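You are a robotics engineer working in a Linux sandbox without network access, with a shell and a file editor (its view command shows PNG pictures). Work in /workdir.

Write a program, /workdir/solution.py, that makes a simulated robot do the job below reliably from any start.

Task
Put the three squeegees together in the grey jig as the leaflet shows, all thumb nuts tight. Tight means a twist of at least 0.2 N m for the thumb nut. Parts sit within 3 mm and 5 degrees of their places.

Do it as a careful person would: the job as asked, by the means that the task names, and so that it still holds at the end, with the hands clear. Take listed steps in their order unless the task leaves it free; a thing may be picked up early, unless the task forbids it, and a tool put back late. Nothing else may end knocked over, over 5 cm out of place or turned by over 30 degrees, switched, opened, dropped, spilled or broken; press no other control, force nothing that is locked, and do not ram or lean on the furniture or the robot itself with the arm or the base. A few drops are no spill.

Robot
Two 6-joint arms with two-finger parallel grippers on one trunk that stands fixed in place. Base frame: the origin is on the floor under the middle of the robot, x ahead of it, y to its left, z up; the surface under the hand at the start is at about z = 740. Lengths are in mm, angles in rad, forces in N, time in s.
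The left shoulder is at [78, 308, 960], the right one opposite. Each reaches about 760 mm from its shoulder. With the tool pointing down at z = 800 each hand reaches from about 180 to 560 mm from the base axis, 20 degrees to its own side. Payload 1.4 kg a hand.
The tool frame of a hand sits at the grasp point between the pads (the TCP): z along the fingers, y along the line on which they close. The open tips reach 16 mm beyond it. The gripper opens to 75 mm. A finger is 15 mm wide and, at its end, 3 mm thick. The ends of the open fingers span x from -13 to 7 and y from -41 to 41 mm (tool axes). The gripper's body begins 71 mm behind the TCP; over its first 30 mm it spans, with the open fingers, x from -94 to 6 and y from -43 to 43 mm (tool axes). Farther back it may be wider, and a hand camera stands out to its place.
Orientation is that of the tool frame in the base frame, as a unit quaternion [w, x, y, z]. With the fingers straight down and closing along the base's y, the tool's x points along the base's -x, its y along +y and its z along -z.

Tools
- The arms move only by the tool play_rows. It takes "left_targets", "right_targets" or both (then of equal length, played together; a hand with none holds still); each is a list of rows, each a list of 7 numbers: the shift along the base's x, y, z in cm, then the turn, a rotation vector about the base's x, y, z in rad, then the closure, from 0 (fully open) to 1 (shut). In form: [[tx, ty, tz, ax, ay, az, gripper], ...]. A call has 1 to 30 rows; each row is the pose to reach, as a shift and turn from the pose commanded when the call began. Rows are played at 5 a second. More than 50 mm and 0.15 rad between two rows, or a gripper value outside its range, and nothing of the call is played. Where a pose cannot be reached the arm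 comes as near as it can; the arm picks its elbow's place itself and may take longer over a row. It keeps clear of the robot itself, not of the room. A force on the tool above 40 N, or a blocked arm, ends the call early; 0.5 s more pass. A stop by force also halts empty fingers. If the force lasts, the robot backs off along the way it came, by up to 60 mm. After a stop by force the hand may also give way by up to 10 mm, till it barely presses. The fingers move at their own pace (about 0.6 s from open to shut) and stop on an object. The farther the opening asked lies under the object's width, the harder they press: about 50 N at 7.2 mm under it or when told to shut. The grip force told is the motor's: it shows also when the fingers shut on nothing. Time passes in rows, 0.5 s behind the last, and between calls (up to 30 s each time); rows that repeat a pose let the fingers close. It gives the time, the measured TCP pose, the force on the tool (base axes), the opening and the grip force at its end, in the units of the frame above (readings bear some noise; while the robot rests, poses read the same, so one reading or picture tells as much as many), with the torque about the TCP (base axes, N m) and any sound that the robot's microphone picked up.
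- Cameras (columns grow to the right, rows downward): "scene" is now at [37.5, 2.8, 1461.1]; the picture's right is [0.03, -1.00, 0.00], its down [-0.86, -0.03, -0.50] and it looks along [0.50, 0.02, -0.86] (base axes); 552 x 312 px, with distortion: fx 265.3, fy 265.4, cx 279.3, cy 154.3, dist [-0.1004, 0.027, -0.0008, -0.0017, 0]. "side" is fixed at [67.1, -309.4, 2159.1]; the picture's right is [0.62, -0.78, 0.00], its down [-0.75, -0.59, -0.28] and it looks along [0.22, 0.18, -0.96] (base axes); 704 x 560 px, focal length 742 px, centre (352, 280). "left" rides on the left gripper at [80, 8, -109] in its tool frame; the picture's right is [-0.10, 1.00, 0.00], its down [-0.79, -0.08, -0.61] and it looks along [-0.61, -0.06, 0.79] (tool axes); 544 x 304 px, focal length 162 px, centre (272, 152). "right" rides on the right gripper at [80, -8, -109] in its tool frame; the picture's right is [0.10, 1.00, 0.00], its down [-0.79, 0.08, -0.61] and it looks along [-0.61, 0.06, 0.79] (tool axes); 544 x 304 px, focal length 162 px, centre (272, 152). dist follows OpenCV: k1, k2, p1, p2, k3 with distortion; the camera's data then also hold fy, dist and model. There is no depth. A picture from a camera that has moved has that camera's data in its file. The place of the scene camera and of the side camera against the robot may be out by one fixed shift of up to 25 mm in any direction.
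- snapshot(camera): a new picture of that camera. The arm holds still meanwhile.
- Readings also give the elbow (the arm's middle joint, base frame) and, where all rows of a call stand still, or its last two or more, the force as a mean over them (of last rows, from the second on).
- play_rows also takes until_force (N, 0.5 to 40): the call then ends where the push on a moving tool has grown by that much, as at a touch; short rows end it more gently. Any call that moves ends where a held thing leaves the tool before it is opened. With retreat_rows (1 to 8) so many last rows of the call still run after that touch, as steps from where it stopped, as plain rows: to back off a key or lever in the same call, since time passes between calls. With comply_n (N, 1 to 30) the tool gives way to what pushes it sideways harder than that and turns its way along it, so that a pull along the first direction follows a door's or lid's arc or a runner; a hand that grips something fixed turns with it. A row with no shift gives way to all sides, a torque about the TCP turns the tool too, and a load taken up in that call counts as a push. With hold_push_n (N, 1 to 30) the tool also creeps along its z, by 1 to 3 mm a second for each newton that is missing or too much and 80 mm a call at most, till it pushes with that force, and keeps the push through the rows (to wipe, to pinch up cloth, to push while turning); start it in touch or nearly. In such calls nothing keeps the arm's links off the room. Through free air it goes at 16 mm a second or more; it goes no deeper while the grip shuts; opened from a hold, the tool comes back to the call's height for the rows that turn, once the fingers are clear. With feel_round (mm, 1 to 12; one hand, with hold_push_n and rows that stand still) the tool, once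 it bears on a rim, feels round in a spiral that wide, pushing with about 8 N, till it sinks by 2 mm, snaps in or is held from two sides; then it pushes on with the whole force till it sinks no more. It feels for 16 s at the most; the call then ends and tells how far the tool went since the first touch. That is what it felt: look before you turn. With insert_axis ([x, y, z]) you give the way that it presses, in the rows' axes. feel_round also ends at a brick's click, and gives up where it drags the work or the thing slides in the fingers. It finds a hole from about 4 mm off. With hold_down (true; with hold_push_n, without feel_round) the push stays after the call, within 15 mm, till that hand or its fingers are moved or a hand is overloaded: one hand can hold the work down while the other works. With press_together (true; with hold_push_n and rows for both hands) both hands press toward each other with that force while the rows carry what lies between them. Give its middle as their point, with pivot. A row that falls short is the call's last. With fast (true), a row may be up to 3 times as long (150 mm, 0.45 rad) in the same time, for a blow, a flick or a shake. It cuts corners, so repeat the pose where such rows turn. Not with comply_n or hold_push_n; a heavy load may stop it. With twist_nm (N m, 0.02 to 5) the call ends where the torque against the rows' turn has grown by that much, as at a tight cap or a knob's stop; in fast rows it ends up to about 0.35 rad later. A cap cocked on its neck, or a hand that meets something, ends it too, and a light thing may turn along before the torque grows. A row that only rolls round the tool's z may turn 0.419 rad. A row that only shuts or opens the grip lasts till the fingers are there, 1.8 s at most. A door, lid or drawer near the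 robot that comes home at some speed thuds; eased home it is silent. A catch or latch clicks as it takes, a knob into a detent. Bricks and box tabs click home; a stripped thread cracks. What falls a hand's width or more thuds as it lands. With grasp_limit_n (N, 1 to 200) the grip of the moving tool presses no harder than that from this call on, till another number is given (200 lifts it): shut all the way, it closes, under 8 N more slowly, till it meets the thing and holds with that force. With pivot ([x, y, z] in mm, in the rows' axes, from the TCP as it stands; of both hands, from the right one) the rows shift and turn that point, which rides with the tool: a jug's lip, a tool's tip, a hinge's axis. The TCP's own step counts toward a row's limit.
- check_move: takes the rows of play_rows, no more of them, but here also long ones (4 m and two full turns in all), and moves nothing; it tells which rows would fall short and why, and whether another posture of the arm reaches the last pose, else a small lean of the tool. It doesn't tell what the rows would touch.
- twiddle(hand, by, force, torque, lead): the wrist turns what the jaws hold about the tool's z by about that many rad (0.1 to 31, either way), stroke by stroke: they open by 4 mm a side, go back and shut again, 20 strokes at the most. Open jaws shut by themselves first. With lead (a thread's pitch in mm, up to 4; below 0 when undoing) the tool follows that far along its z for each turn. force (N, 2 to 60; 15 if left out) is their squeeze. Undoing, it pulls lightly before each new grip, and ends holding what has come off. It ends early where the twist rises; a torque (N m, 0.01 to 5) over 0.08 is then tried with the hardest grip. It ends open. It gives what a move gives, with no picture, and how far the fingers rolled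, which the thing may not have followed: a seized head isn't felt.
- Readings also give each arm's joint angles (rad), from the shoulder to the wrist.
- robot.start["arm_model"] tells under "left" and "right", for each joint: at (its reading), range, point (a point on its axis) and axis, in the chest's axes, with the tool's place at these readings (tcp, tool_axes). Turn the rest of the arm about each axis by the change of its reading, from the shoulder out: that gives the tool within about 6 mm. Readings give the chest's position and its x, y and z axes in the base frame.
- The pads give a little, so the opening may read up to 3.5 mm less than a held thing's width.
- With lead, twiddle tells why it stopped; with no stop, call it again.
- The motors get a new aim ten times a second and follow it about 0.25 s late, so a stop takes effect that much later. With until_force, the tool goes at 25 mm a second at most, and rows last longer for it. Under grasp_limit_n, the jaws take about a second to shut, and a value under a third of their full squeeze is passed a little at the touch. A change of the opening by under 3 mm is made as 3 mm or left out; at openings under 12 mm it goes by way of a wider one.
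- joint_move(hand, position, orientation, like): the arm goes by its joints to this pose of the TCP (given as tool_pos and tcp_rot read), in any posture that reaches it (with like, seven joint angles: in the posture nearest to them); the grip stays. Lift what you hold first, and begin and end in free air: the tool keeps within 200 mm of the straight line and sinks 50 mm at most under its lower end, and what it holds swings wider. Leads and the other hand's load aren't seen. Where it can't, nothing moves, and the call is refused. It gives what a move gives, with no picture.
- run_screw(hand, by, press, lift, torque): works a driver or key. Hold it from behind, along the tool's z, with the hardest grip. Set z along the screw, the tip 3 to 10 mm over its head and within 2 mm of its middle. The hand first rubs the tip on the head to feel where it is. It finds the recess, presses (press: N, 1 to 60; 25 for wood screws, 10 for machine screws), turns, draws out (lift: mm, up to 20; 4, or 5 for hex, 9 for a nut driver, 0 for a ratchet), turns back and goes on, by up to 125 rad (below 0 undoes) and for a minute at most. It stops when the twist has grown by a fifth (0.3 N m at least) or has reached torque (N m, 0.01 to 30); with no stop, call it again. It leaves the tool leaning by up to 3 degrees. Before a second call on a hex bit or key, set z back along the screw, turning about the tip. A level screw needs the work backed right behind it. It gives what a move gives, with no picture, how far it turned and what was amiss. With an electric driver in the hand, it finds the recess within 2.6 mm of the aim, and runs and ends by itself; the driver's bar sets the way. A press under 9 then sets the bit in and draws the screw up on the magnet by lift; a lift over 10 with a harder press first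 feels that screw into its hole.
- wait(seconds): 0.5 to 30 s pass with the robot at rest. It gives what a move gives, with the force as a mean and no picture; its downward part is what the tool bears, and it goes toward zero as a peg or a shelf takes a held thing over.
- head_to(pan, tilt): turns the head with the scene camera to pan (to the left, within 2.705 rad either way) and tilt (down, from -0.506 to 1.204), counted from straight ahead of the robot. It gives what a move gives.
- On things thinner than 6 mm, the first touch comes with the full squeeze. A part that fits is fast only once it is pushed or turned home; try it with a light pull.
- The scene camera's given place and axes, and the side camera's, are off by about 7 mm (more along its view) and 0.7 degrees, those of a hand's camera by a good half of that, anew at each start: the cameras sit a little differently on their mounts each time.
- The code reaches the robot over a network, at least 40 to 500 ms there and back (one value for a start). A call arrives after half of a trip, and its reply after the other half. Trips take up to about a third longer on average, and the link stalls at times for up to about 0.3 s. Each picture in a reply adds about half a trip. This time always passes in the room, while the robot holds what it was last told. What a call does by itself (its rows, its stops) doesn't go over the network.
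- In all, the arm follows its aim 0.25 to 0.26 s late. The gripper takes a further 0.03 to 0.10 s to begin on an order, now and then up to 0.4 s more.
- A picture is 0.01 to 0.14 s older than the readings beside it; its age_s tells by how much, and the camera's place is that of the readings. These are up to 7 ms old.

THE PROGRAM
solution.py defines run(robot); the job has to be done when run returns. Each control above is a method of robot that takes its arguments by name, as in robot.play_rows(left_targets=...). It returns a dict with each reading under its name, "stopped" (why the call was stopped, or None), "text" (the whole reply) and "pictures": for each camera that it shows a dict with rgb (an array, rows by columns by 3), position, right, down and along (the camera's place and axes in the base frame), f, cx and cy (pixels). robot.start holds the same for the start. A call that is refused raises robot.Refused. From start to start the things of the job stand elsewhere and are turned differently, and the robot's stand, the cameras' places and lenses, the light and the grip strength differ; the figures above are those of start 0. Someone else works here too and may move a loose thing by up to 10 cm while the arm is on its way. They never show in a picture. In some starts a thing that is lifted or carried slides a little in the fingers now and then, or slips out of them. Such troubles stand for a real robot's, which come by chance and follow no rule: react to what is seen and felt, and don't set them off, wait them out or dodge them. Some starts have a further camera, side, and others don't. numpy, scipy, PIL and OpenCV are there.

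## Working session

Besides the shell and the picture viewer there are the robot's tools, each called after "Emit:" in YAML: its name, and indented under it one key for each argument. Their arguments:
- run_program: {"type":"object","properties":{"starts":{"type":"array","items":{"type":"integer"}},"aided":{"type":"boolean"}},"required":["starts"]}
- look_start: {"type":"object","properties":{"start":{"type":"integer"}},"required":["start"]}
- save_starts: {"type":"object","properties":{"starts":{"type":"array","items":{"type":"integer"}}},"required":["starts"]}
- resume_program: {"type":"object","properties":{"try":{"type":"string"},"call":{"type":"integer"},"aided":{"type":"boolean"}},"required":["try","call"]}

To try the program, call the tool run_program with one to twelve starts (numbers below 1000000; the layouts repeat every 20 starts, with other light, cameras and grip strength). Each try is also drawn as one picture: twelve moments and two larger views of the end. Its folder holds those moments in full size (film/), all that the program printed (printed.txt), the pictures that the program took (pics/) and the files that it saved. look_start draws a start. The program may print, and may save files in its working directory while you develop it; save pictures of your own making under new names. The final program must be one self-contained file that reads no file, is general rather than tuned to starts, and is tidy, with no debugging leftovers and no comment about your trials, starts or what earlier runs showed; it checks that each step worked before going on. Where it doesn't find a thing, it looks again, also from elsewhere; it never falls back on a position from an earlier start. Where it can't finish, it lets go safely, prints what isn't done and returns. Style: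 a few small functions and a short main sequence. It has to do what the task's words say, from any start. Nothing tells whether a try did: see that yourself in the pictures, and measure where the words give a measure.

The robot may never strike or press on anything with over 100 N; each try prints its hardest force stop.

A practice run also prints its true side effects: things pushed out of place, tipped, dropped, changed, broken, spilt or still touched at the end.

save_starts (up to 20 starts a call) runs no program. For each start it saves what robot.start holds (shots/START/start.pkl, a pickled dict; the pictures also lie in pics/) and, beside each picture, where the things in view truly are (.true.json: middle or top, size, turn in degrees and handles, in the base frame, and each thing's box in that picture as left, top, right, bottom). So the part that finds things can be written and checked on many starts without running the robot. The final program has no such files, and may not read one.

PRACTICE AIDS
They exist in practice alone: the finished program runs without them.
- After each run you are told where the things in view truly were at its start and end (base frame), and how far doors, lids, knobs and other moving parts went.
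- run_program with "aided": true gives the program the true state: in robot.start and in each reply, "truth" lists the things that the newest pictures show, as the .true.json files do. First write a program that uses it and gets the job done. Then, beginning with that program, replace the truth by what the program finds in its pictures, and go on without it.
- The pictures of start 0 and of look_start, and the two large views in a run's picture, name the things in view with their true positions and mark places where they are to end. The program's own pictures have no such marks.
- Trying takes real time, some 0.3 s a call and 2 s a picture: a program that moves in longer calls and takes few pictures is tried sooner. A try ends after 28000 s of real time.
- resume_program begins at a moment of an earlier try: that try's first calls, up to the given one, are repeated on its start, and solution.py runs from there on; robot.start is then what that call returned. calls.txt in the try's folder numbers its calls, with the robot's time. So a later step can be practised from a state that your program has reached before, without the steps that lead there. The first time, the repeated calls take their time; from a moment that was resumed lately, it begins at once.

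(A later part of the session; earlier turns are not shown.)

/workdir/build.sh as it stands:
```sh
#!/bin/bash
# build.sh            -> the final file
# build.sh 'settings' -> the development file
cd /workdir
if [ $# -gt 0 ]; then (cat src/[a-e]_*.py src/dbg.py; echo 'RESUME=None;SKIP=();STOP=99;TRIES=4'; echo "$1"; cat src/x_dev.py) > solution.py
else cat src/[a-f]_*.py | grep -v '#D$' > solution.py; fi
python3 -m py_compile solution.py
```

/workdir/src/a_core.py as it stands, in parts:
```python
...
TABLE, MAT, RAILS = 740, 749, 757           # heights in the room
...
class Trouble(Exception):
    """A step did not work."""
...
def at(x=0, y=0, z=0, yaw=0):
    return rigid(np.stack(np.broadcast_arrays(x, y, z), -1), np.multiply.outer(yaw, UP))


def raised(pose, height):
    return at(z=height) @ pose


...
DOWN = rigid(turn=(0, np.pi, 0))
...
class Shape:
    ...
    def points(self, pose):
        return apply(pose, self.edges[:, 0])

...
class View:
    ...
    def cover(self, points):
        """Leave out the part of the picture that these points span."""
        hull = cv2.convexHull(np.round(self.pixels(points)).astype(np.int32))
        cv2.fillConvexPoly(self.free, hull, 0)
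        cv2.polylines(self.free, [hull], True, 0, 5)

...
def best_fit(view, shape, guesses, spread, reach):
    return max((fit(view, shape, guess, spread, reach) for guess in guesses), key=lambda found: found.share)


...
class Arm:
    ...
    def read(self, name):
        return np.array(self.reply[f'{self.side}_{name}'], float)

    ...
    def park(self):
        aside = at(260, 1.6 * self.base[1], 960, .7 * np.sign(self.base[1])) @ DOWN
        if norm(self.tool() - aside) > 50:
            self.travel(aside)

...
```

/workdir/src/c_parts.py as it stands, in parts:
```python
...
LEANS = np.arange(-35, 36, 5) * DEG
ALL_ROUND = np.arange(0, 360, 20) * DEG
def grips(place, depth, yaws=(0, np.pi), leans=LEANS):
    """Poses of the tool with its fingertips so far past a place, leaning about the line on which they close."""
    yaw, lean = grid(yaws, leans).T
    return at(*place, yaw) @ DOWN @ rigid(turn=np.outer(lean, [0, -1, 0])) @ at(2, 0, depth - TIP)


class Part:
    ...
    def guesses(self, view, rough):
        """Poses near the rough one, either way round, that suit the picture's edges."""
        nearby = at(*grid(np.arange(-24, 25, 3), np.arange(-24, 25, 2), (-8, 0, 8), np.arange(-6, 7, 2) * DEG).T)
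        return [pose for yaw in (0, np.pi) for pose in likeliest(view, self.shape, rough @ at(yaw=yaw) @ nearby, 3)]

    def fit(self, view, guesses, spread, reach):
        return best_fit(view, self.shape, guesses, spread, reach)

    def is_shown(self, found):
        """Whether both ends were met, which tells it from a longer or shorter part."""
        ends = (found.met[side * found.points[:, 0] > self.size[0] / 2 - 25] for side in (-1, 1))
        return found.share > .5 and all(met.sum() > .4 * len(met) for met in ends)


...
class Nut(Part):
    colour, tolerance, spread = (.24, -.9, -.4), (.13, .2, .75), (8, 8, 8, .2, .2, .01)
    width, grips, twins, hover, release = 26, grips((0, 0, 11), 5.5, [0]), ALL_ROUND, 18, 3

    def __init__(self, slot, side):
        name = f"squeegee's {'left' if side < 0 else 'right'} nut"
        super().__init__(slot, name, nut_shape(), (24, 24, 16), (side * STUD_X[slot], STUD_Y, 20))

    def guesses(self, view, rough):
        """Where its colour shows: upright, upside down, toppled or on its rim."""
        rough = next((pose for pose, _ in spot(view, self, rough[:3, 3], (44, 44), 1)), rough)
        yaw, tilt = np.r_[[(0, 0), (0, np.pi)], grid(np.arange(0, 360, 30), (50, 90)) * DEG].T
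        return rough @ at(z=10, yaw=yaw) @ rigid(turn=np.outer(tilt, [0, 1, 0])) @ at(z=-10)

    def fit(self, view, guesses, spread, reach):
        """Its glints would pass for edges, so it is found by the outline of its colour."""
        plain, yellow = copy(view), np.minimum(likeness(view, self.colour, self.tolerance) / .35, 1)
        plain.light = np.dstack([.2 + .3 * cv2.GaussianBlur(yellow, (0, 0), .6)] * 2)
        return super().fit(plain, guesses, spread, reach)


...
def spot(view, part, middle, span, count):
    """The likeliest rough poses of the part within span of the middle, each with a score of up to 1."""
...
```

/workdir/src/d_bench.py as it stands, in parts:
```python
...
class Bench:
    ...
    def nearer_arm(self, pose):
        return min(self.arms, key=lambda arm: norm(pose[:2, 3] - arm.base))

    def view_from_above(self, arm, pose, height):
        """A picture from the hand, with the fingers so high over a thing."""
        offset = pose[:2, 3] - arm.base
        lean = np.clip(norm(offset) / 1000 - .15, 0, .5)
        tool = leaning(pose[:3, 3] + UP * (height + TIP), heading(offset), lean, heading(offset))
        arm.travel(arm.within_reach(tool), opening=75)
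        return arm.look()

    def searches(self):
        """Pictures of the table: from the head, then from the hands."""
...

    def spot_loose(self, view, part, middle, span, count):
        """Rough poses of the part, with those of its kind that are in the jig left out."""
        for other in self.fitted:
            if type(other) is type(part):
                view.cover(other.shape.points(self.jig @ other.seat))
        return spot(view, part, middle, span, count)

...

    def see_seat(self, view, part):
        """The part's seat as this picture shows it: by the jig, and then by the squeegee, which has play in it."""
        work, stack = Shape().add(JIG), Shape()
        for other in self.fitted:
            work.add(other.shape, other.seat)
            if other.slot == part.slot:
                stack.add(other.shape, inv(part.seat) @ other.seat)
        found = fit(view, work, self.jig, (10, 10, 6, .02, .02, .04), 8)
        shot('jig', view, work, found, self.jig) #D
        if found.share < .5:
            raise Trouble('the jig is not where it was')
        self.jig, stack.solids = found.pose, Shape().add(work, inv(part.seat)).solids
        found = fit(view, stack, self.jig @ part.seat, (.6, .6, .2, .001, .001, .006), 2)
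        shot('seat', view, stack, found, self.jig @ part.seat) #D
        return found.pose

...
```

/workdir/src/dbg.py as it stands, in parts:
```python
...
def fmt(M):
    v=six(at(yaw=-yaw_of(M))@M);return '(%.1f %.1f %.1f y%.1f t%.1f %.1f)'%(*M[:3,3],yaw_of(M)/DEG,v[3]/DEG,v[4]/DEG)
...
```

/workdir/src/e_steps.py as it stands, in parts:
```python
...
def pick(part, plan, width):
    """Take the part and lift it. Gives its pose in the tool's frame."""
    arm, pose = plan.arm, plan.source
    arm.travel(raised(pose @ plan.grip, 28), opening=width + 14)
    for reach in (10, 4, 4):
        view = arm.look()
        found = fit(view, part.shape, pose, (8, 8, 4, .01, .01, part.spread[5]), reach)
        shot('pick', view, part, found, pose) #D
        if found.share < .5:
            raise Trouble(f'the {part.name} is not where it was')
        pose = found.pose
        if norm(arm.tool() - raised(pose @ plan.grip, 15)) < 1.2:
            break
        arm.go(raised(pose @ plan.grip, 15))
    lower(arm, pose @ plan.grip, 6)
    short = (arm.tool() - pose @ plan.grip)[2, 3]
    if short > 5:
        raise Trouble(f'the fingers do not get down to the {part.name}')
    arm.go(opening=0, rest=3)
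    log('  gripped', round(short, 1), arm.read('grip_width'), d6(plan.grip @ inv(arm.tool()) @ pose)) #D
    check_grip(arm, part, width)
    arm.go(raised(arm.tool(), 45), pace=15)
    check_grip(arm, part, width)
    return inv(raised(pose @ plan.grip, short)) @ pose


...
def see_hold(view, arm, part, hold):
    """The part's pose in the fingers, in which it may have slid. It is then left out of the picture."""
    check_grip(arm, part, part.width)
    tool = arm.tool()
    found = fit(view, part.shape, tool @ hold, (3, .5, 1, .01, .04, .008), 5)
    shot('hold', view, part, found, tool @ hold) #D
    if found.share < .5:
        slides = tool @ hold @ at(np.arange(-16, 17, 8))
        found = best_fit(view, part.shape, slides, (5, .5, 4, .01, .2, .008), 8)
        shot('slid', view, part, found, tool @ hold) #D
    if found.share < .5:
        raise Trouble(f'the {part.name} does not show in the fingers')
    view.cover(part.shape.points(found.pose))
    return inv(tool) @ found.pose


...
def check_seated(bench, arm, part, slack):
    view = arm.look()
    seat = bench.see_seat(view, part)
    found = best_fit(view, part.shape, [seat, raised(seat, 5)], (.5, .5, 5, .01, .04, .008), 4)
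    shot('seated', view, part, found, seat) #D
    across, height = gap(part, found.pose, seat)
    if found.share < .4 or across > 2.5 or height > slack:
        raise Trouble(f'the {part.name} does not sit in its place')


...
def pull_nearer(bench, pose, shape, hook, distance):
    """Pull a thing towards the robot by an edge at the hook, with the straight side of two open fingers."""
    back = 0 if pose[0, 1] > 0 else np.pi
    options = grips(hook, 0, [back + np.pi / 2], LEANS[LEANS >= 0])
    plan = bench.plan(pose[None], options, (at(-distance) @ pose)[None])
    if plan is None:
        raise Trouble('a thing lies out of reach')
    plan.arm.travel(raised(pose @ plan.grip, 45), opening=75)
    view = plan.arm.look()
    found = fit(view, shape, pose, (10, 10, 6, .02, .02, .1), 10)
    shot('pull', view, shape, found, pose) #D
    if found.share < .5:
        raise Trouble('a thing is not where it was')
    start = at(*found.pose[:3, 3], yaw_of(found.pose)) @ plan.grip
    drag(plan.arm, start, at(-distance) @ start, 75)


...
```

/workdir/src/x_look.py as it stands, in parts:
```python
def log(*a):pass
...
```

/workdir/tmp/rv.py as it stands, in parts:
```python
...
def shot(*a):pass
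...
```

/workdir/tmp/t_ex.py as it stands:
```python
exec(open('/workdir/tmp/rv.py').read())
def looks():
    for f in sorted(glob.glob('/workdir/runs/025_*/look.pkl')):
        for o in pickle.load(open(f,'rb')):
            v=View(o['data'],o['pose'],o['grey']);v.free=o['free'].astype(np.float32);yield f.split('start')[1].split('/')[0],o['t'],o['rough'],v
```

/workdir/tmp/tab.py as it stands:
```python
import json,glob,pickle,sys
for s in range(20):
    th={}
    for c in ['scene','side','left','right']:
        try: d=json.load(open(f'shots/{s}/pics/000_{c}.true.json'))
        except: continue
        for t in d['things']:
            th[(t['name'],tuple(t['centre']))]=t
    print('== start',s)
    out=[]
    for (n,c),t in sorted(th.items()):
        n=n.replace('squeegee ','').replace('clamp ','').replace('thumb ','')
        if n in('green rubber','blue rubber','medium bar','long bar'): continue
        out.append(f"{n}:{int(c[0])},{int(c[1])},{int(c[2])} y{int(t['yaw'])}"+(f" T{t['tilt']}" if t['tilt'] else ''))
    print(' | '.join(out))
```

View /workdir/start0/pics/000_scene.png

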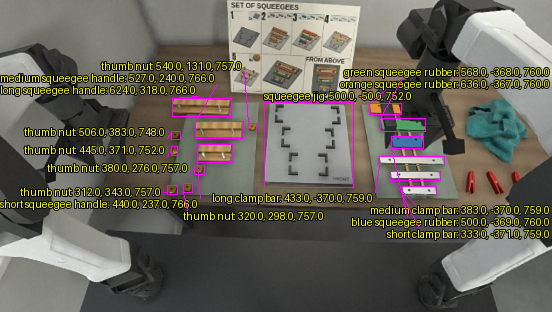

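```bash
cd /workdir; time python3 tmp/t_h.py nut rubber; cat src/x_look.py; python3 tmp/tab.py 2>/dev/null | head -50
```

```text
10 long rub  | 0.99/0.76 e1.00 [2.7 3.2 3.6 | 0.8 -0.4 -0.3] 0.4
10 medium r  | 0.97/0.72 e0.97 [1.1 1.7 1.9 | 1.2 -0.4 -0.1] 0.3
10 short ru  | 0.96/0.72 e0.98 [1.0 1.2 0.8 | 0.7 -0.2 -0.1] 0.2
10 short sq  | 0.94/0.91 e0.94 (array([-2.41,  3.19,  5.99]), 0, 1) 0.4
10 short sq  | 0.97/0.80 e0.97 (array([ 0.67,  1.8 , -1.74]), 53, -4) 0.4
10 short sq  | 0.97/0.95 e0.97 (array([1.21, 1.2 , 1.55]), 0, 2) 0.4
10 short sq  | 0.89/0.89 e0.89 (array([1.18, 3.51, 2.62]), 0, 3) 0.4
10 short sq  | 1.00/0.83 e1.00 (array([ 2.89,  1.4 , -2.21]), 0, 1) 0.4
10 short sq  | 1.00/1.00 e1.00 (array([1.31, 4.32, 0.05]), 0, 3) 0.4
18 long rub  | 1.00/0.77 e1.00 [2.3 2.3 2.6 | 0.6 -0.7 -0.2] 0.3
18 medium r  | 1.00/0.77 e1.00 [3.1 1.3 0.9 | 0.6 -0.6 -0.1] 0.3
18 short ru  | 0.99/0.76 e0.98 [0.5 1.1 0.5 | 0.4 -0.9 -0.3] 0.3
18 short sq  | 0.95/0.72 e0.95 (array([-0.34,  0.04,  0.07]), 51, -3) 0.4
18 short sq  | 1.00/1.00 e1.00 (array([ 1.  ,  1.56, -0.04]), 0, 2) 0.4
18 short sq  | 1.00/1.00 e1.00 (array([0.64, 1.81, 0.62]), 0, 2) 0.4
18 short sq  | 0.94/0.78 e0.94 (array([-47.35, -25.81,   3.83]), 0, 7) 0.4
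18 short sq  | 1.00/1.00 e1.00 (array([-0.71,  2.07,  2.42]), 0, 3) 0.4
18 short sq  | 0.74/0.55 e0.74 (array([ 1.41,  3.17, -1.87]), 90, 3) 0.4
2 medium r  | 0.98/0.74 e0.91 [0.3 1.7 0.8 | 0.4 -0.4 0.4] 0.3
2 short ru  | 1.00/0.77 e1.00 [0.4 1.1 0.1 | 0.3 -0.4 0.5] 0.3
2 long rub  | 1.00/0.77 e1.00 [0.5 2.3 0.5 | 0.5 -0.3 0.6] 0.3
2 short sq  | 0.72/0.56 e0.72 (array([ 1.11,  0.46, -2.09]), 90, 9) 0.4
2 short sq  | 0.91/0.81 e0.91 (array([1.09, 1.45, 0.15]), 0, 4) 0.4
2 short sq  | 0.88/0.88 e0.88 (array([-1.13,  0.61,  2.18]), 0, 3) 0.4
2 short sq  | 0.91/0.88 e0.91 (array([-2.25,  1.04,  2.56]), 0, 2) 0.4
2 short sq  | 0.97/0.81 e0.97 (array([ 2.51,  0.45, -3.07]), 0, 3) 0.4
2 short sq  | 1.00/1.00 e1.00 (array([0.18, 2.08, 1.19]), 0, 3) 0.4
7 short ru  | 1.00/0.77 e1.00 [1.5 1.4 1.1 | 0.4 -0.8 0.3] 0.3
7 medium r  | 0.99/0.76 e0.95 [1.7 1.9 1.6 | 0.6 -0.7 0.3] 0.3
7 long rub  | 0.99/0.76 e1.00 [2.2 5.6 5.9 | 0.9 -0.7 0.4] 0.3
7 short sq  | 0.86/0.78 e0.86 (array([-50.33,  18.21,   6.3 ]), 0, 11) 0.4
7 short sq  | 0.95/0.95 e0.95 (array([0.72, 0.17, 0.69]), 0, 1) 0.4
7 short sq  | 0.97/0.81 e0.97 (array([ 0.76,  0.96, -0.09]), 0, 2) 0.4
7 short sq  | 0.89/0.87 e0.89 (array([1.96, 3.94, 1.65]), 0, 5) 0.4
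7 short sq  | 1.00/0.80 e1.00 (array([-0.03,  3.64,  2.48]), 0, 4) 0.4
7 short sq  | 0.86/0.81 e0.86 (array([-2.68,  3.1 ,  6.07]), 13, -9) 0.4
9 long rub  | 0.99/0.76 e1.00 [2.7 2.8 2.0 | 0.7 -0.5 -0.2] 0.3
9 medium r  | 0.99/0.76 e0.95 [0.8 2.1 1.2 | 0.6 -0.6 -0.0] 0.3
9 short ru  | 0.97/0.74 e0.96 [1.0 1.8 0.7 | 0.7 -0.6 0.0] 0.3
9 short sq  | 1.00/1.00 e1.00 (array([ 0.32,  0.78, -1.38]), 0, 2) 0.4
9 short sq  | 0.92/0.91 e0.92 (array([ 0.78,  1.77, -0.31]), 0, 1) 0.4
9 short sq  | 0.92/0.80 e0.92 (array([-0.64,  0.38, -1.43]), 51, 0) 0.4
9 short sq  | 0.67/0.49 e0.67 (array([ 1.9 ,  2.64, -6.63]), 90, -31) 0.4
9 short sq  | 0.88/0.88 e0.88 (array([-2.86,  3.71,  4.94]), 49, -2) 0.4
9 short sq  | 0.81/0.78 e0.81 (array([-1.14,  2.57,  4.25]), 14, -2) 0.4
def log(*a):pass
def run(robot):
    b=Bench(robot);rng=np.random.default_rng(0);out=[]
    def truth():
        T={}
        for pan in(0,.5,-.5):
            for a in b.arms:a.park()
            robot.head_to(pan=pan,tilt=1.)
            for t in robot.snapshot(camera='scene')['truth']: T[t['name'],tuple(t['centre'])]=t
        return list(T.values())
    def jig():
        for a in b.arms:a.park()
        robot.head_to(pan=0,tilt=1.)
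        return tpose([t for t in robot.snapshot(camera='scene')['truth'] if 'jig' in t['name']][0])
    for a in b.arms:
        for k in range(2):
            J=jig();ok=calibrate(a,J)
            if ok and norm(jig()-J)<2:break
    for t in sorted(truth(),key=lambda t:t['centre'][1]):
        if 'jig' in t['name']:continue
        P=at(*(t['centre'][:2]+rng.uniform(-8,8,2)),MAT);a=b.nearer_arm(P);nut='nut' in t['name']
        h=(20 if 'handle' in t['name'] else 16 if nut else 6)+18+t['size'][0]/5
        v=b.view_from_above(a,P,h);out.append(dict(t=t,rough=P,data=v.data,pose=v.pose,grey=v.grey,free=v.free.astype(np.uint8)))
    pickle.dump(out,open('look.pkl','wb'))
== start 0
long handle:624,318,766 y-91 | medium handle:527,240,766 y-88 | orange rubber:636,-367,760 y-89 | short bar:333,-371,759 y-89 | short handle:440,237,766 y-88 | jig:500,-50,752 y-90 | nut:312,343,757 y95 | nut:320,298,757 y-5 | nut:380,276,757 y171 | nut:445,371,752 y81 T52 | nut:506,383,748 y176 | nut:540,131,757 y-157
== start 1
long handle:576,360,766 y-95 | medium handle:489,367,766 y-95 | orange rubber:587,-223,760 y-87 | short bar:284,-241,759 y-87 | short handle:402,375,766 y-95 | jig:450,50,752 y-90 | nut:293,330,757 y109 | nut:332,377,757 y-73 | nut:347,246,752 y173 T51 | nut:367,484,757 y55 | nut:396,257,757 y120 | nut:495,478,757 y-47
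== start 2
long handle:579,451,766 y95 | medium handle:463,424,766 y-98 | orange rubber:533,-181,760 y-90 | short bar:230,-184,759 y-90 | short handle:372,432,766 y97 | jig:400,100,752 y-90 | nut:203,273,753 y-84 T90 | nut:232,328,757 y39 | nut:301,288,757 y-85 | nut:363,516,757 y-178 | nut:375,348,757 y149 | nut:473,288,757 y-94
== start 3
long handle:662,469,766 y-90 | medium handle:542,388,766 y-91 | orange rubber:633,-184,760 y-91 | short bar:331,-177,759 y-91 | short handle:455,389,766 y-91 | jig:500,100,752 y-90 | nut:307,465,753 y-91 T90 | nut:336,332,757 y-81 | nut:421,287,757 y-28 | nut:421,511,757 y80 | nut:505,511,757 y-25 | nut:584,520,752 y-178 T48
== start 4
long handle:635,395,766 y-90 | medium handle:548,395,766 y-90 | orange rubber:634,-226,760 y-88 | short bar:331,-237,759 y-88 | short handle:425,374,766 y95 | jig:500,100,752 y-90 | nut:329,274,757 y90 | nut:377,534,753 y-3 T90 | nut:416,255,753 y-173 T90 | nut:429,504,757 y-34 | nut:479,530,750 y40 T13 | nut:556,283,757 y118
== start 5
long handle:638,404,766 y-89 | medium handle:551,402,766 y-89 | orange rubber:630,-183,760 y-90 | short bar:327,-184,759 y-90 | short handle:414,418,766 y89 | jig:456,110,752 y92 | nut:328,458,757 y17 | nut:342,512,757 y-114 | nut:349,358,757 y26 | nut:444,539,753 y179 T90 | nut:486,308,757 y151 | nut:567,520,757 y-57
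== start 6
long handle:580,327,766 y-85 | medium handle:493,320,766 y-85 | orange rubber:586,-311,760 y-96 | short bar:284,-282,759 y-96 | short handle:407,312,766 y-85 | jig:450,0,752 y-90 | nut:272,301,757 y-32 | nut:348,256,757 y67 | nut:353,429,757 y-59 | nut:387,388,757 y3 | nut:434,432,757 y-122 | nut:516,182,753 y4 T90
== start 7
long handle:631,351,766 y88 | medium handle:603,191,766 y-170 | orange rubber:638,-290,760 y-86 | short bar:336,-311,759 y-86 | short handle:461,295,766 y-90 | jig:500,0,752 y-90 | nut:332,432,749 y65 T13 | nut:373,261,757 y58 | nut:437,200,757 y15 | nut:465,406,757 y-1 | nut:487,183,757 y25 | nut:561,354,757 y31
== start 8
long handle:584,249,766 y-90 | medium handle:494,355,766 y99 | orange rubber:598,-363,760 y-91 | short bar:295,-361,759 y-91 | short handle:410,248,766 y-90 | jig:450,-50,752 y-90 | nut:290,113,750 y-122 T14 | nut:292,323,757 y-83 | nut:301,261,757 y105 | nut:314,380,752 y-32 T52 | nut:339,184,757 y-57 | nut:499,140,757 y-19
== start 9
long handle:548,328,766 y-87 | medium handle:448,299,766 y-87 | orange rubber:544,-301,760 y-90 | short bar:241,-301,759 y-90 | short handle:361,294,766 y-87 | jig:400,0,752 y-90 | nut:209,330,753 y-86 T90 | nut:209,402,751 y-26 T49 | nut:221,216,752 y-24 T51 | nut:308,209,757 y-73 | nut:389,209,757 y-154 | nut:407,432,750 y36 T14
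== start 10
long handle:634,415,766 y-87 | medium handle:547,410,766 y-87 | orange rubber:655,-234,760 y-90 | short bar:352,-232,759 y-90 | short handle:460,405,766 y-87 | jig:500,50,752 y-90 | nut:322,289,752 y133 T53 | nut:331,452,757 y-123 | nut:386,340,757 y44 | nut:458,294,757 y-64 | nut:484,225,748 y-67 | nut:585,305,757 y-86
== start 11
long handle:671,477,766 y100 | medium handle:539,405,766 y-92 | orange rubber:639,-196,760 y-90 | short bar:336,-194,759 y-90 | short handle:367,392,766 y-106 | jig:500,100,752 y-90 | nut:331,289,757 y62 | nut:371,520,757 y94 | nut:438,518,757 y-96 | nut:448,260,748 y17 | nut:512,267,753 y177 T90 | nut:607,319,757 y-91
== start 12
long handle:578,464,766 y-92 | medium handle:498,395,766 y-90 | orange rubber:598,-226,760 y-91 | short bar:295,-221,759 y-91 | short handle:411,395,766 y-90 | jig:450,100,752 y-90 | nut:260,303,753 y87 T90 | nut:287,349,757 y-62 | nut:344,365,757 y27 | nut:356,506,757 y118 | nut:481,513,757 y-71 | nut:571,250,753 y1 T90
== start 13
long handle:630,311,766 y-86 | medium handle:543,305,766 y-86 | orange rubber:637,-319,760 y-93 | short bar:334,-303,759 y-93 | short handle:445,335,766 y171 | jig:500,0,752 y-90 | nut:360,183,757 y103 | nut:378,401,757 y109 | nut:434,206,757 y-89 | nut:447,444,753 y4 T90 | nut:454,263,757 y-2 | nut:558,187,757 y-62
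== start 14
long handle:629,294,766 y-90 | medium handle:542,294,766 y-90 | orange rubber:641,-311,760 y-85 | short bar:339,-337,759 y-85 | short handle:455,295,766 y-90 | jig:500,0,752 y-90 | nut:306,280,753 y90 T90 | nut:309,212,750 y0 T13 | nut:398,284,757 y-170 | nut:432,412,757 y-46 | nut:484,184,757 y116 | nut:528,406,757 y-26
== start 15
long handle:636,373,766 y-103 | medium handle:534,291,766 y-94 | orange rubber:629,-309,760 y-91 | short bar:326,-306,759 y-91 | short handle:447,297,766 y-94 | jig:500,0,752 y-90 | nut:312,214,757 y20 | nut:346,416,757 y-84 | nut:379,168,752 y-33 T52 | nut:446,377,757 y-164 | nut:595,148,753 y-5 T90 | nut:645,180,757 y141
== start 16
long handle:632,258,766 y-90 | medium handle:548,359,766 y86 | orange rubber:638,-353,760 y-90 | short bar:335,-351,759 y-90 | short handle:458,259,766 y-90 | jig:500,-50,752 y-90 | nut:311,335,750 y136 T13 | nut:365,289,757 y125 | nut:388,236,757 y172 | nut:414,142,757 y73 | nut:439,383,757 y177 | nut:491,152,757 y40
== start 17
long handle:665,333,766 y127 | medium handle:536,290,766 y-89 | orange rubber:651,-297,760 y-88 | short bar:348,-307,759 y-88 | short handle:449,289,766 y-89 | jig:500,0,752 y-90 | nut:325,260,757 y50 | nut:337,163,757 y86 | nut:365,425,753 y4 T90 | nut:380,212,757 y171 | nut:382,302,757 y94 | nut:476,170,757 y-73
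== start 18
long handle:639,297,763 y93 T11 | medium handle:498,245,766 y-90 | orange rubber:584,-338,760 y-93 | short bar:282,-322,759 y-93 | short handle:411,245,766 y-90 | jig:450,-50,752 y-90 | nut:266,202,752 y149 T51 | nut:297,315,757 y-172 | nut:314,390,753 y180 T90 | nut:376,361,757 y-8 | nut:430,328,757 y71 | nut:477,356,757 y-171
== start 19
long handle:578,252,766 y-87 | medium handle:492,248,766 y-87 | orange rubber:596,-339,760 y-87 | short bar:293,-355,759 y-87 | short handle:405,244,766 y-87 | jig:450,-50,752 y-90 | nut:247,230,753 y96 T90 | nut:278,127,757 y11 | nut:405,384,748 y94 | nut:417,134,757 y164 | nut:473,356,757 y-19 | nut:488,143,757 y14
real	0m17.024s
user	0m16.959s
sys	0m0.302s
```

```bash
cd /workdir; python3 - <<'EOF'
import re
def sub(f,a,b):
    s=open(f).read();assert a in s,(f,a[:60]);open(f,'w').write(s.replace(a,b,1))
s=open('src/d_bench.py').read()
i=s.index('    def spot_loose(');j=s.index('    def see_seat(')
s=s[:i]+'''    def hide_fitted(self, view, part):
        """The picture without those parts of this kind that are in the jig already."""
        for other in self.fitted:
            if type(other) is type(part):
                view.cover(other.shape.points(self.jig @ other.seat))
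        return view

    def examine(self, part, rough):
        """The part's pose from close by, or None if it isn't there."""
        arm = self.nearer_arm(rough)
        view = self.hide_fitted(self.view_from_above(arm, rough, part.size[2] + 18 + part.size[0] / 5), part)
        found = part.fit(view, part.guesses(view, rough), part.spread, 5)
        found = part.fit(view, [found.pose], part.spread, 3)
        shot('examine', view, part, found, rough) #D
        if part.is_shown(found):
            return found.pose
        arm.park()

    def find(self, part):
        for view in self.searches():
            for rough, score in spot(self.hide_fitted(view, part), part, np.array([450, 0, MAT]), (310, 620), 3):
                log('  spotted', fmt(rough), round(float(score), 2)) #D
                pose = self.examine(part, rough)
                if pose is not None:
                    return pose
        raise Trouble(f'the {part.name} is not to be found')

'''+s[j:]
open('src/d_bench.py','w').write(s)
sub('src/c_parts.py','met.sum() > .4 * len(met)','met.sum() > .48 * len(met)')
sub('src/c_parts.py','rough[:3, 3], (44, 44), 1)','rough[:3, 3], (30, 30), 1)')
sub('src/c_parts.py',"grips((0, 0, 11), 5.5, [0]), ALL_ROUND","grips((0, 0, 11), 7, [0]), ALL_ROUND")
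f='src/e_steps.py'
sub(f,"found = fit(view, part.shape, pose, (8, 8, 4, .01, .01, part.spread[5]), reach)","found = part.fit(view, [pose], (8, 8, 4, .01, .01, part.spread[5]), reach)")
sub(f,"""        if found.share < .5:
            raise Trouble(f'the {part.name} is not where it was')""","""        if found.share < .45:
            raise Trouble(f'the {part.name} is not where it was')""")
sub(f,"found = fit(view, part.shape, tool @ hold, (3, .5, 1, .01, .04, .008), 5)","found = part.fit(view, [tool @ hold], (3, .5, 1, .01, .04, .008), 5)")
sub(f,"found = best_fit(view, part.shape, slides, (5, .5, 4, .01, .2, .008), 8)","found = part.fit(view, slides, (5, .5, 4, .01, .2, .008), 8)")
sub(f,"found = best_fit(view, part.shape, [seat, raised(seat, 5)], (.5, .5, 5, .01, .04, .008), 4)","found = part.fit(view, [seat, raised(seat, 5)], (.5, .5, 5, .01, .04, .008), 4)")
sub(f,"""    options = grips(hook, 0, [back + np.pi / 2], LEANS[LEANS >= 0])
    plan = bench.plan(pose[None], options, (at(-distance) @ pose)[None])
    if plan is None:
        raise Trouble('a thing lies out of reach')
""","""    for grip in grips(hook, 0, [back + np.pi / 2], LEANS[5:]):
        if plan := bench.plan(pose[None], grip[None], (at(-distance) @ pose)[None]):
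            break
    else:
        raise Trouble('a thing lies out of reach')
    log(' pull', plan.arm.side, fmt(pose @ plan.grip @ DOWN)) #D
""")
EOF
./build.sh 'STOP=12'
```

```text
(no output)
```

Emit:
run_program:
  starts: [1]

```text
start 1: the program ran to its end; ended at 505 s after 302 calls; force stops 0; side effects: none; picture: runs/026_start1/film.png
truly, at the start (base frame, mm): squeegee jig middle [450.0, 50.0, 752.0], turned -90.0 degrees; long squeegee handle middle [576.0, 360.0, 766.0], turned -95.0 degrees; orange squeegee rubber middle [587.0, -223.0, 760.0], turned -87.0 degrees; long clamp bar middle [384.0, -235.0, 759.0], turned -87.0 degrees; medium squeegee handle middle [489.0, 367.0, 766.0], turned -95.0 degrees; green squeegee rubber middle [519.0, -227.0, 760.0], turned -87.0 degrees; medium clamp bar middle [334.0, -238.0, 759.0], turned -87.0 degrees; short squeegee handle middle [402.0, 375.0, 766.0], turned -95.0 degrees; blue squeegee rubber middle [451.0, -231.0, 760.0], turned -87.0 degrees; short clamp bar middle [284.0, -241.0, 759.0], turned -87.0 degrees; thumb nut middle [367.0, 484.0, 757.0], turned 55.0 degrees; thumb nut middle [332.0, 377.0, 757.0], turned -73.0 degrees; thumb nut middle [495.0, 478.0, 757.0], turned -47.0 degrees; thumb nut middle [293.0, 330.0, 757.0], turned 109.0 degrees; thumb nut middle [396.0, 257.0, 757.0], turned 120.0 degrees; thumb nut middle [347.0, 246.0, 752.0], turned 173.0 degrees
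truly, at the end (base frame, mm): squeegee jig middle [375.0, 47.0, 752.0], turned -89.0 degrees; long squeegee handle middle [475.0, 49.0, 773.0], turned -89.0 degrees; orange squeegee rubber middle [587.0, -223.0, 760.0], turned -87.0 degrees; long clamp bar middle [384.0, -235.0, 759.0], turned -87.0 degrees; medium squeegee handle middle [379.0, 47.0, 773.0], turned -89.0 degrees; green squeegee rubber middle [519.0, -227.0, 760.0], turned -87.0 degrees; medium clamp bar middle [334.0, -238.0, 759.0], turned -87.0 degrees; short squeegee handle middle [285.0, 45.0, 773.0], turned -89.0 degrees; blue squeegee rubber middle [261.0, 44.0, 768.0], turned -88.0 degrees; short clamp bar middle [284.0, -241.0, 759.0], turned -87.0 degrees; thumb nut middle [367.0, 484.0, 757.0], turned 55.0 degrees; thumb nut middle [332.0, 377.0, 757.0], turned -73.0 degrees; thumb nut middle [495.0, 478.0, 757.0], turned -47.0 degrees; thumb nut middle [293.0, 330.0, 757.0], turned 109.0 degrees; thumb nut middle [396.0, 257.0, 757.0], turned 120.0 degrees; thumb nut middle [347.0, 246.0, 752.0], turned 173.0 degrees
NOT DONE the fingers do not get down to the short rubber
real 385 cpu 31
```

```bash
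cd /workdir; grep -v '^   ~.*\(jig\|seat \)' runs/026_start1/log.txt | cut -c1-170
```

```text
== prepare_arm  t 0.0
jig (448.5 64.9 740.0 y-89.7 t0.0 0.0) 0.98
cal left 15 0.83 1.0 [-4.83  9.35  0.91] [ 0.32 -0.53 -0.01  0.01  0.45  0.22 -0.71  1.51 -1.52] [-0.5   1.4   8.27] [ 0.7   0.26 -0.24]
jig (448.5 64.9 740.0 y-89.7 t0.0 0.0) 0.98
== prepare_arm  t 55.4
jig (448.5 64.9 740.0 y-89.7 t0.0 0.0) 0.98
cal right 15 0.87 1.0 [ 4.32 18.44 -0.87] [-0.63 -0.02  0.31  0.75 -0.4   0.07  0.89  2.81 -3.16] [-0.32  2.49 -1.17] [ 0.72 -0.33 -0.19]
jig (448.5 64.9 740.0 y-89.8 t0.0 0.0) 0.98
CHECKPOINT 72
== fetch_jig t 107.1
jig (448.5 64.9 740.0 y-89.8 t0.0 0.0) 0.98
 pull left (345.8 64.5 774.6 y0.3 t0.0 10.0)
   ~76 pull  0.97 [-0.5 -1.7 -0.3 | -0.1 0.0 0.0] (446.8 65.4 739.7 y-89.7 t-0.1 0.1)
  lowered [0.2 0.1 0.2 | 0.2 -0.1 -0.1] [-0.9  1.1  0. ] None
  drag 0.09 [ 1.1   0.53 -1.03] [ 0.8 -1.5 -0.4] [-0.67 -0.31  0.61]
  drag 0.18 [ 6.4  -0.81 -1.25] [ 2.8 -0.5  2.9] [-4.5   0.21  1.42]
  drag 0.27 [12.49 -3.46 -1.5 ] [ 5.8 -0.8  6. ] [-11.81   2.3    2.8 ]
  drag 0.36 [18.45 -3.27 -1.92] [10.4 -0.4  6.5] [-22.37   4.31   5.09]
  drag 0.45 [22.61 -4.89 -3.08] [14.2 -0.6  9. ] [-34.87   7.22   9.26]
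  drag 0.55 [19.74 -2.29 -3.96] [12.9  1.5  6.9] [-45.41   8.58  14.03]
  drag 0.64 [13.12 -0.29 -3.4 ] [14.8  0.6  7.6] [-52.16   9.    17.84]
  drag 0.73 [ 0.84 -0.71 -1.81] [13.9  0.6  1.7] [-52.35  10.01  19.3 ]
  drag 0.82 [-8.04  1.8  -0.69] [11.9  0.   0.9] [-47.89   9.93  18.83]
  drag 0.91 [-44.05  10.32  15.22] [ 0.3 -1.1 -0.9] [-22.13   4.82   8.27]
  drag 1.0 [-22.58   5.63   7.88] [ 2.  -1.2 -0.4] [-8.6   1.79  3.33]
  drag 1.0 [-15.78   4.21   5.71] [1.  0.3 0.8] [ 0.94 -0.8   0.09]
  drag 1.0 [-10.4    4.21   4.64] [-0.7 -0.4  5.5] [ 7.3  -3.41 -2.37]
  drag 1.0 [-8.21  4.11  4.26] [-1.4 -0.3  6.9] [12.34 -6.01 -4.54]
TROUBLE the jig does not come nearer
== fetch_jig t 145.6
jig (372.7 61.2 740.0 y-88.4 t0.1 0.0) 0.95
CHECKPOINT 98
== place short handle t 150.3
  spotted (400.0 392.0 749.0 y87.0 t0.0 0.0) 0.75
   ~102 examine short handle 0.79 [0.2 1.2 1.3 | 0.2 -0.3 177.9] (398.9 392.2 750.3 y-95.1 t-0.2 -0.2)
 plan left (412.0 393.1 776.3 y-95.1 t0.0 -0.0) (295.6 61.1 781.9 y-88.4 t0.1 0.0) 0.34
   ~104 pick short handle 0.86 [1.9 -0.2 -0.1 | -0.2 0.3 0.3] 
   ~106 pick short handle 0.86 [-0.0 0.2 0.6 | 0.1 0.3 0.1] 
  lowered [-0.1 0.4 0.2 | -0.3 -0.2 -0.0] [ 0.2 -0.2  0.7] None
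  gripped 0.2 29.1 [0.6 -0.3 -0.5 | 0.1 -0.0 0.0]
   ~111 hold short handle 0.88 [0.6 0.0 -0.1 | 0.2 -0.0 0.2] 
  line (0, 0) 1.69 26.6 [1.5 -1.2 26.5 | 0.6 0.1 -0.0]
   ~113 hold short handle 0.87 [0.5 0.1 -0.0 | 0.3 0.0 0.2] 
  line (0, 0) 0.99 14.0 [0.9 -0.6 13.9 | 0.3 0.2 -0.0]
   ~115 hold short handle 0.86 [0.5 0.1 0.0 | 0.3 0.0 0.2] 
  line (0, 0) 1.01 14.0 [0.9 -0.6 13.9 | 0.3 0.2 0.0]
   ~117 hold short handle 0.85 [0.5 0.1 0.1 | 0.3 0.1 0.2] 
  line (0, 0) 0.37 13.8 [0.1 -0.5 13.7 | 0.3 0.3 0.0]
  lowered [-0.0 0.5 2.2 | 0.1 -0.1 0.0] [-1.1  0.2 -0.7] stopped in row 1 (left hand): the force on the tool changed by as much as was asked; the commanded pose now lies 
   ~120 hold short handle 0.73 [0.6 -0.0 -0.2 | 0.0 0.2 0.2] 
  down 0.4 1.2
   ~123 seated short handle 0.8 [-0.2 0.2 0.5 | 0.0 0.0 -0.1] 
CHECKPOINT 124
== place medium handle t 190.7
  spotted (486.0 386.0 749.0 y84.0 t0.0 0.0) 0.77
   ~130 examine medium handle 0.79 [-0.7 -0.6 1.8 | 0.6 -0.8 -178.9] (486.5 385.3 750.8 y-94.9 t0.5 0.4)
 plan left (499.7 386.1 776.8 y-94.9 t0.0 -0.0) (390.6 63.1 781.8 y-88.4 t-0.4 -0.2) 0.32
   ~132 pick medium handle 0.9 [2.9 -0.7 -1.1 | -0.6 -0.6 -0.0] 
   ~134 pick medium handle 0.84 [0.3 -0.2 -0.4 | -0.3 0.0 0.0] 
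   ~136 pick medium handle 0.84 [0.2 -0.3 0.3 | -0.2 -0.0 -0.0] 
  lowered [-0.1 -0.0 0.1 | -0.2 -0.1 -0.1] [-2.   0.3 -0.1] None
  gripped 0.1 29.3 [0.6 -0.6 -0.3 | -0.0 0.0 0.0]
   ~141 hold medium handle 0.83 [0.0 -0.1 1.3 | -0.1 -0.7 0.1] 
  line (0, 0) 1.7 29.3 [1.6 -0.8 28.6 | -0.3 -0.8 -0.0]
   ~143 hold medium handle 0.72 [0.3 -0.1 2.5 | 0.1 -1.7 0.1] 
  line (0, 0) 1.41 17.1 [0.4 1.3 16.0 | 0.3 -1.2 0.1]
   ~145 hold medium handle 0.88 [-0.2 -0.1 0.4 | -0.2 0.1 0.2] 
  line (0, 0) 0.3 12.7 [0.2 0.2 11.1 | -0.3 1.7 -0.0]
  lowered [-0.3 0.3 0.8 | -0.3 0.1 0.0] [ 2.5 -0.9  1.2] None
   ~147 hold medium handle 0.94 [0.1 -0.2 0.5 | -0.4 -0.6 0.4] 
  down 1.01 0.7
   ~150 seated medium handle 0.96 [0.7 -0.5 0.3 | -0.2 -0.3 0.0] 
CHECKPOINT 151
== place long handle t 233.8
  spotted (570.0 376.0 749.0 y87.0 t0.0 0.0) 0.63
   ~157 examine long handle 0.81 [2.4 -3.8 2.5 | -0.8 0.8 178.2] (574.0 378.2 751.5 y-94.8 t0.5 0.5)
 stopover left (549.7 310.0 784.0 y-4.8 t0.0 -10.0) (446.0 400.0 749.0 y-88.5 t0.0 0.0) (429.3 329.5 781.5 y1.5 t-0.0 -10.0) 0.17
   ~162 pick long handle 0.87 [1.1 -0.3 -0.3 | 0.6 0.3 0.0] 
   ~164 pick long handle 0.76 [1.2 0.8 1.2 | 0.3 0.1 -0.1] 
   ~166 pick long handle 0.78 [0.3 -1.1 0.1 | -0.2 -0.4 -0.4] 
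  lowered [-0.1 0.2 1.0 | 0.1 -0.1 -0.1] [ 2.4 -0.1 -1.6] None
  gripped 1.0 4.6 [-0.2 -0.3 -1.3 | -0.1 -0.1 0.1]
  lowered [1.9 0.1 4.6 | 0.1 -0.3 0.1] [-1.2 -0.4  1.1] stopped in row 2 (left hand): the force on the tool changed by as much as was asked; the commanded pose now lies o
TROUBLE the long handle cannot be taken as it lies
== place long handle t 279.0
  spotted (446.0 402.0 749.0 y93.0 t0.0 0.0) 0.75
   ~180 examine long handle 0.79 [-0.5 -1.3 1.7 | -0.6 0.5 179.4] (447.3 401.6 750.7 y-87.6 t0.3 0.4)
 plan left (460.2 404.9 776.5 y-87.6 t0.0 -5.0) (484.9 66.3 781.1 y-88.5 t-0.2 -5.2) 0.39
   ~182 pick long handle 0.79 [2.0 -0.7 -0.1 | -0.1 -0.1 -0.1] 
   ~184 pick long handle 0.91 [0.5 0.5 0.4 | 0.0 0.2 -0.0] 
  lowered [0.0 0.4 0.5 | -0.1 -0.0 -0.1] [ 0.7  0.2 -0.2] None
  gripped 0.5 29.3 [-0.1 -0.4 -0.7 | 0.0 -0.0 0.2]
   ~189 hold long handle 0.95 [-0.0 0.0 -0.0 | 0.1 0.3 0.2] 
  line (0, 0) 3.79 22.2 [2.7 -2.3 22.1 | -0.6 0.1 -0.1]
   ~191 hold long handle 0.95 [-0.1 0.1 -0.1 | 0.2 0.4 0.3] 
  line (0, 0) 1.91 14.4 [1.8 -0.4 14.2 | -0.1 -0.2 -0.0]
   ~193 hold long handle 0.92 [-0.0 0.0 -0.1 | 0.1 0.3 0.2] 
  line (0, 0) 0.85 13.5 [0.7 -0.4 13.3 | -0.3 -0.2 -0.0]
   ~195 hold long handle 0.95 [-0.0 0.0 -0.1 | -0.0 0.2 0.3] 
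  line (0, 0) 0.85 12.9 [-0.8 0.3 12.7 | -0.2 0.1 0.1]
   ~197 hold long handle 0.95 [-0.0 0.0 -0.1 | 0.0 0.2 0.3] 
  line (0, 0) 1.28 12.5 [-1.1 -0.5 12.3 | -0.3 0.2 0.1]
  lowered [0.2 -0.0 1.4 | -0.0 0.0 -0.0] [-1.1 -0.6  0.3] None
   ~200 hold long handle 0.95 [0.0 -0.0 -0.2 | -0.1 0.1 0.3] 
  down 0.61 1.2
   ~203 seated long handle 0.93 [-0.0 0.4 -0.9 | -0.2 -0.3 0.2] 
CHECKPOINT 204
== place short rubber t 319.8
  spotted (456.0 -224.0 749.0 y93.0 t0.0 0.0) 0.89
   ~210 examine short rubber 0.99 [5.5 2.5 7.7 | -1.1 -1.3 -179.4] (453.2 -218.7 756.7 y-86.4 t0.8 -0.7)
 plan right (453.4 -220.7 771.7 y93.6 t-0.0 -0.0) (259.0 55.6 778.9 y91.5 t-0.3 -0.0) 0.11
   ~212 pick short rubber 0.88 [-2.3 -1.7 -0.1 | 0.0 0.1 0.3] 
   ~214 pick short rubber 0.89 [-0.3 0.1 0.3 | -0.0 -0.1 0.1] 
   ~216 pick short rubber 0.88 [0.0 -0.3 -0.2 | -0.0 -0.1 -0.1] 
  lowered [0.2 -0.2 0.1 | -0.1 0.0 0.1] [ 0.  -0.5 -0.1] None
  gripped 0.1 41.0 [-0.2 -0.3 -0.2 | -0.1 -0.0 -0.0]
   ~221 hold short rubber 0.87 [0.5 0.1 0.2 | -0.0 0.1 -0.1] 
  line (0, 0) 2.06 42.0 [1.9 -0.0 41.9 | 0.1 0.1 0.4]
   ~223 hold short rubber 0.86 [0.5 0.0 0.3 | 0.0 0.1 -0.2] 
  line (0, 0) 0.8 30.5 [0.6 0.4 30.4 | 0.2 -0.1 0.0]
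   ~225 hold short rubber 0.85 [0.5 0.1 0.2 | 0.1 0.1 -0.1] 
  line (0, 0) 0.96 29.6 [-0.2 0.8 29.6 | 0.3 0.1 0.1]
   ~227 hold short rubber 0.87 [0.5 0.1 0.2 | 0.1 0.1 -0.2] 
  line (0, 0) 0.97 29.6 [-0.2 0.8 29.5 | 0.3 0.0 0.1]
   ~229 hold short rubber 0.86 [0.5 0.0 0.2 | 0.1 0.2 -0.1] 
  line (0, 0) 0.77 29.9 [-0.9 -0.1 29.8 | -0.0 0.2 0.1]
  lowered [0.4 0.1 1.0 | 0.1 0.1 -0.0] [ 0.  -0.5  1. ] None
   ~232 hold short rubber 0.74 [0.6 0.3 0.0 | -0.2 -0.1 -0.0] 
  down 0.19 14.0
   ~235 seated short rubber 0.69 [0.8 0.6 3.3 | -0.1 -1.6 0.3] 
TROUBLE the short rubber does not sit in its place
== place short rubber t 367.9
  spotted (260.0 52.0 749.0 y90.0 t0.0 0.0) 0.31
   ~247 examine short rubber 0.65 [3.6 -0.1 13.6 | -4.4 -0.7 -179.2] (260.1 55.6 762.6 y-89.3 t0.4 -2.8)
 plan right (260.1 53.6 777.6 y90.7 t0.0 -0.0) (257.4 57.8 779.5 y91.7 t0.1 -0.4) 0.0
   ~251 pick short rubber 0.65 [-2.9 0.5 5.6 | -0.0 -0.4 0.8] 
   ~253 pick short rubber 0.63 [-0.3 -0.7 -0.4 | -0.0 -0.2 -0.0] 
   ~255 pick short rubber 0.67 [-0.3 -1.8 -0.3 | -0.1 -0.1 0.4] 
  lowered [-1.1 -1.3 10.2 | -0.5 0.2 0.0] [0.  0.7 1.7] stopped in row 4 (right hand): the force on the tool changed by as much as was asked; the commanded pose now lies 
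TROUBLE the fingers do not get down to the short rubber
== place short rubber t 412.4
  spotted (260.0 52.0 749.0 y90.0 t0.0 0.0) 0.29
   ~270 examine short rubber 0.63 [3.6 0.1 14.1 | -3.5 -0.6 -179.2] (259.9 55.6 763.1 y-89.2 t0.4 -2.2)
 plan right (259.9 53.6 778.1 y90.8 t0.0 -0.0) (257.4 57.8 779.5 y91.7 t0.1 -0.4) 0.0
   ~274 pick short rubber 0.56 [-3.4 0.5 5.8 | -0.1 -0.2 0.8] 
   ~276 pick short rubber 0.63 [-0.2 -1.2 -2.1 | -0.1 -0.2 0.8] 
   ~278 pick short rubber 0.67 [-0.5 -0.6 0.3 | -0.2 -0.1 -0.1] 
  lowered [-1.0 -0.9 10.7 | -0.1 0.1 0.2] [0.4 0.2 1.4] stopped in row 4 (right hand): the force on the tool changed by as much as was asked; the commanded pose now lies 
TROUBLE the fingers do not get down to the short rubber
== place short rubber t 455.9
  spotted (260.0 52.0 749.0 y90.0 t0.0 0.0) 0.31
   ~292 examine short rubber 0.67 [3.3 0.3 13.7 | -4.8 -1.1 -179.3] (259.7 55.3 762.7 y-89.4 t0.7 -3.1)
 plan right (259.6 54.1 777.8 y90.6 t-0.7 3.1) (257.4 57.8 779.5 y91.7 t0.1 -0.4) 0.01
   ~296 pick short rubber 0.63 [-2.4 0.3 6.9 | 0.1 1.3 0.9] 
   ~298 pick short rubber 0.73 [-0.4 -0.0 -0.5 | 0.1 0.7 0.2] 
  lowered [0.5 -0.4 8.7 | -0.2 0.2 -0.1] [-0.2  1.4  2.2] stopped in row 3 (right hand): the force on the tool changed by as much as was asked; the commanded pose now lie
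TROUBLE the fingers do not get down to the short rubber
```

```bash
cd /workdir; python3 tmp/sh.py 026 229 232 235 k=3.2 c=2 crop=160,40,390,200 && cp tmp/m.png tmp/m0.png; python3 tmp/sh.py 026 235 k=5 c=1 raw=1 crop=160,40,390,200
```

```text
4
1
```

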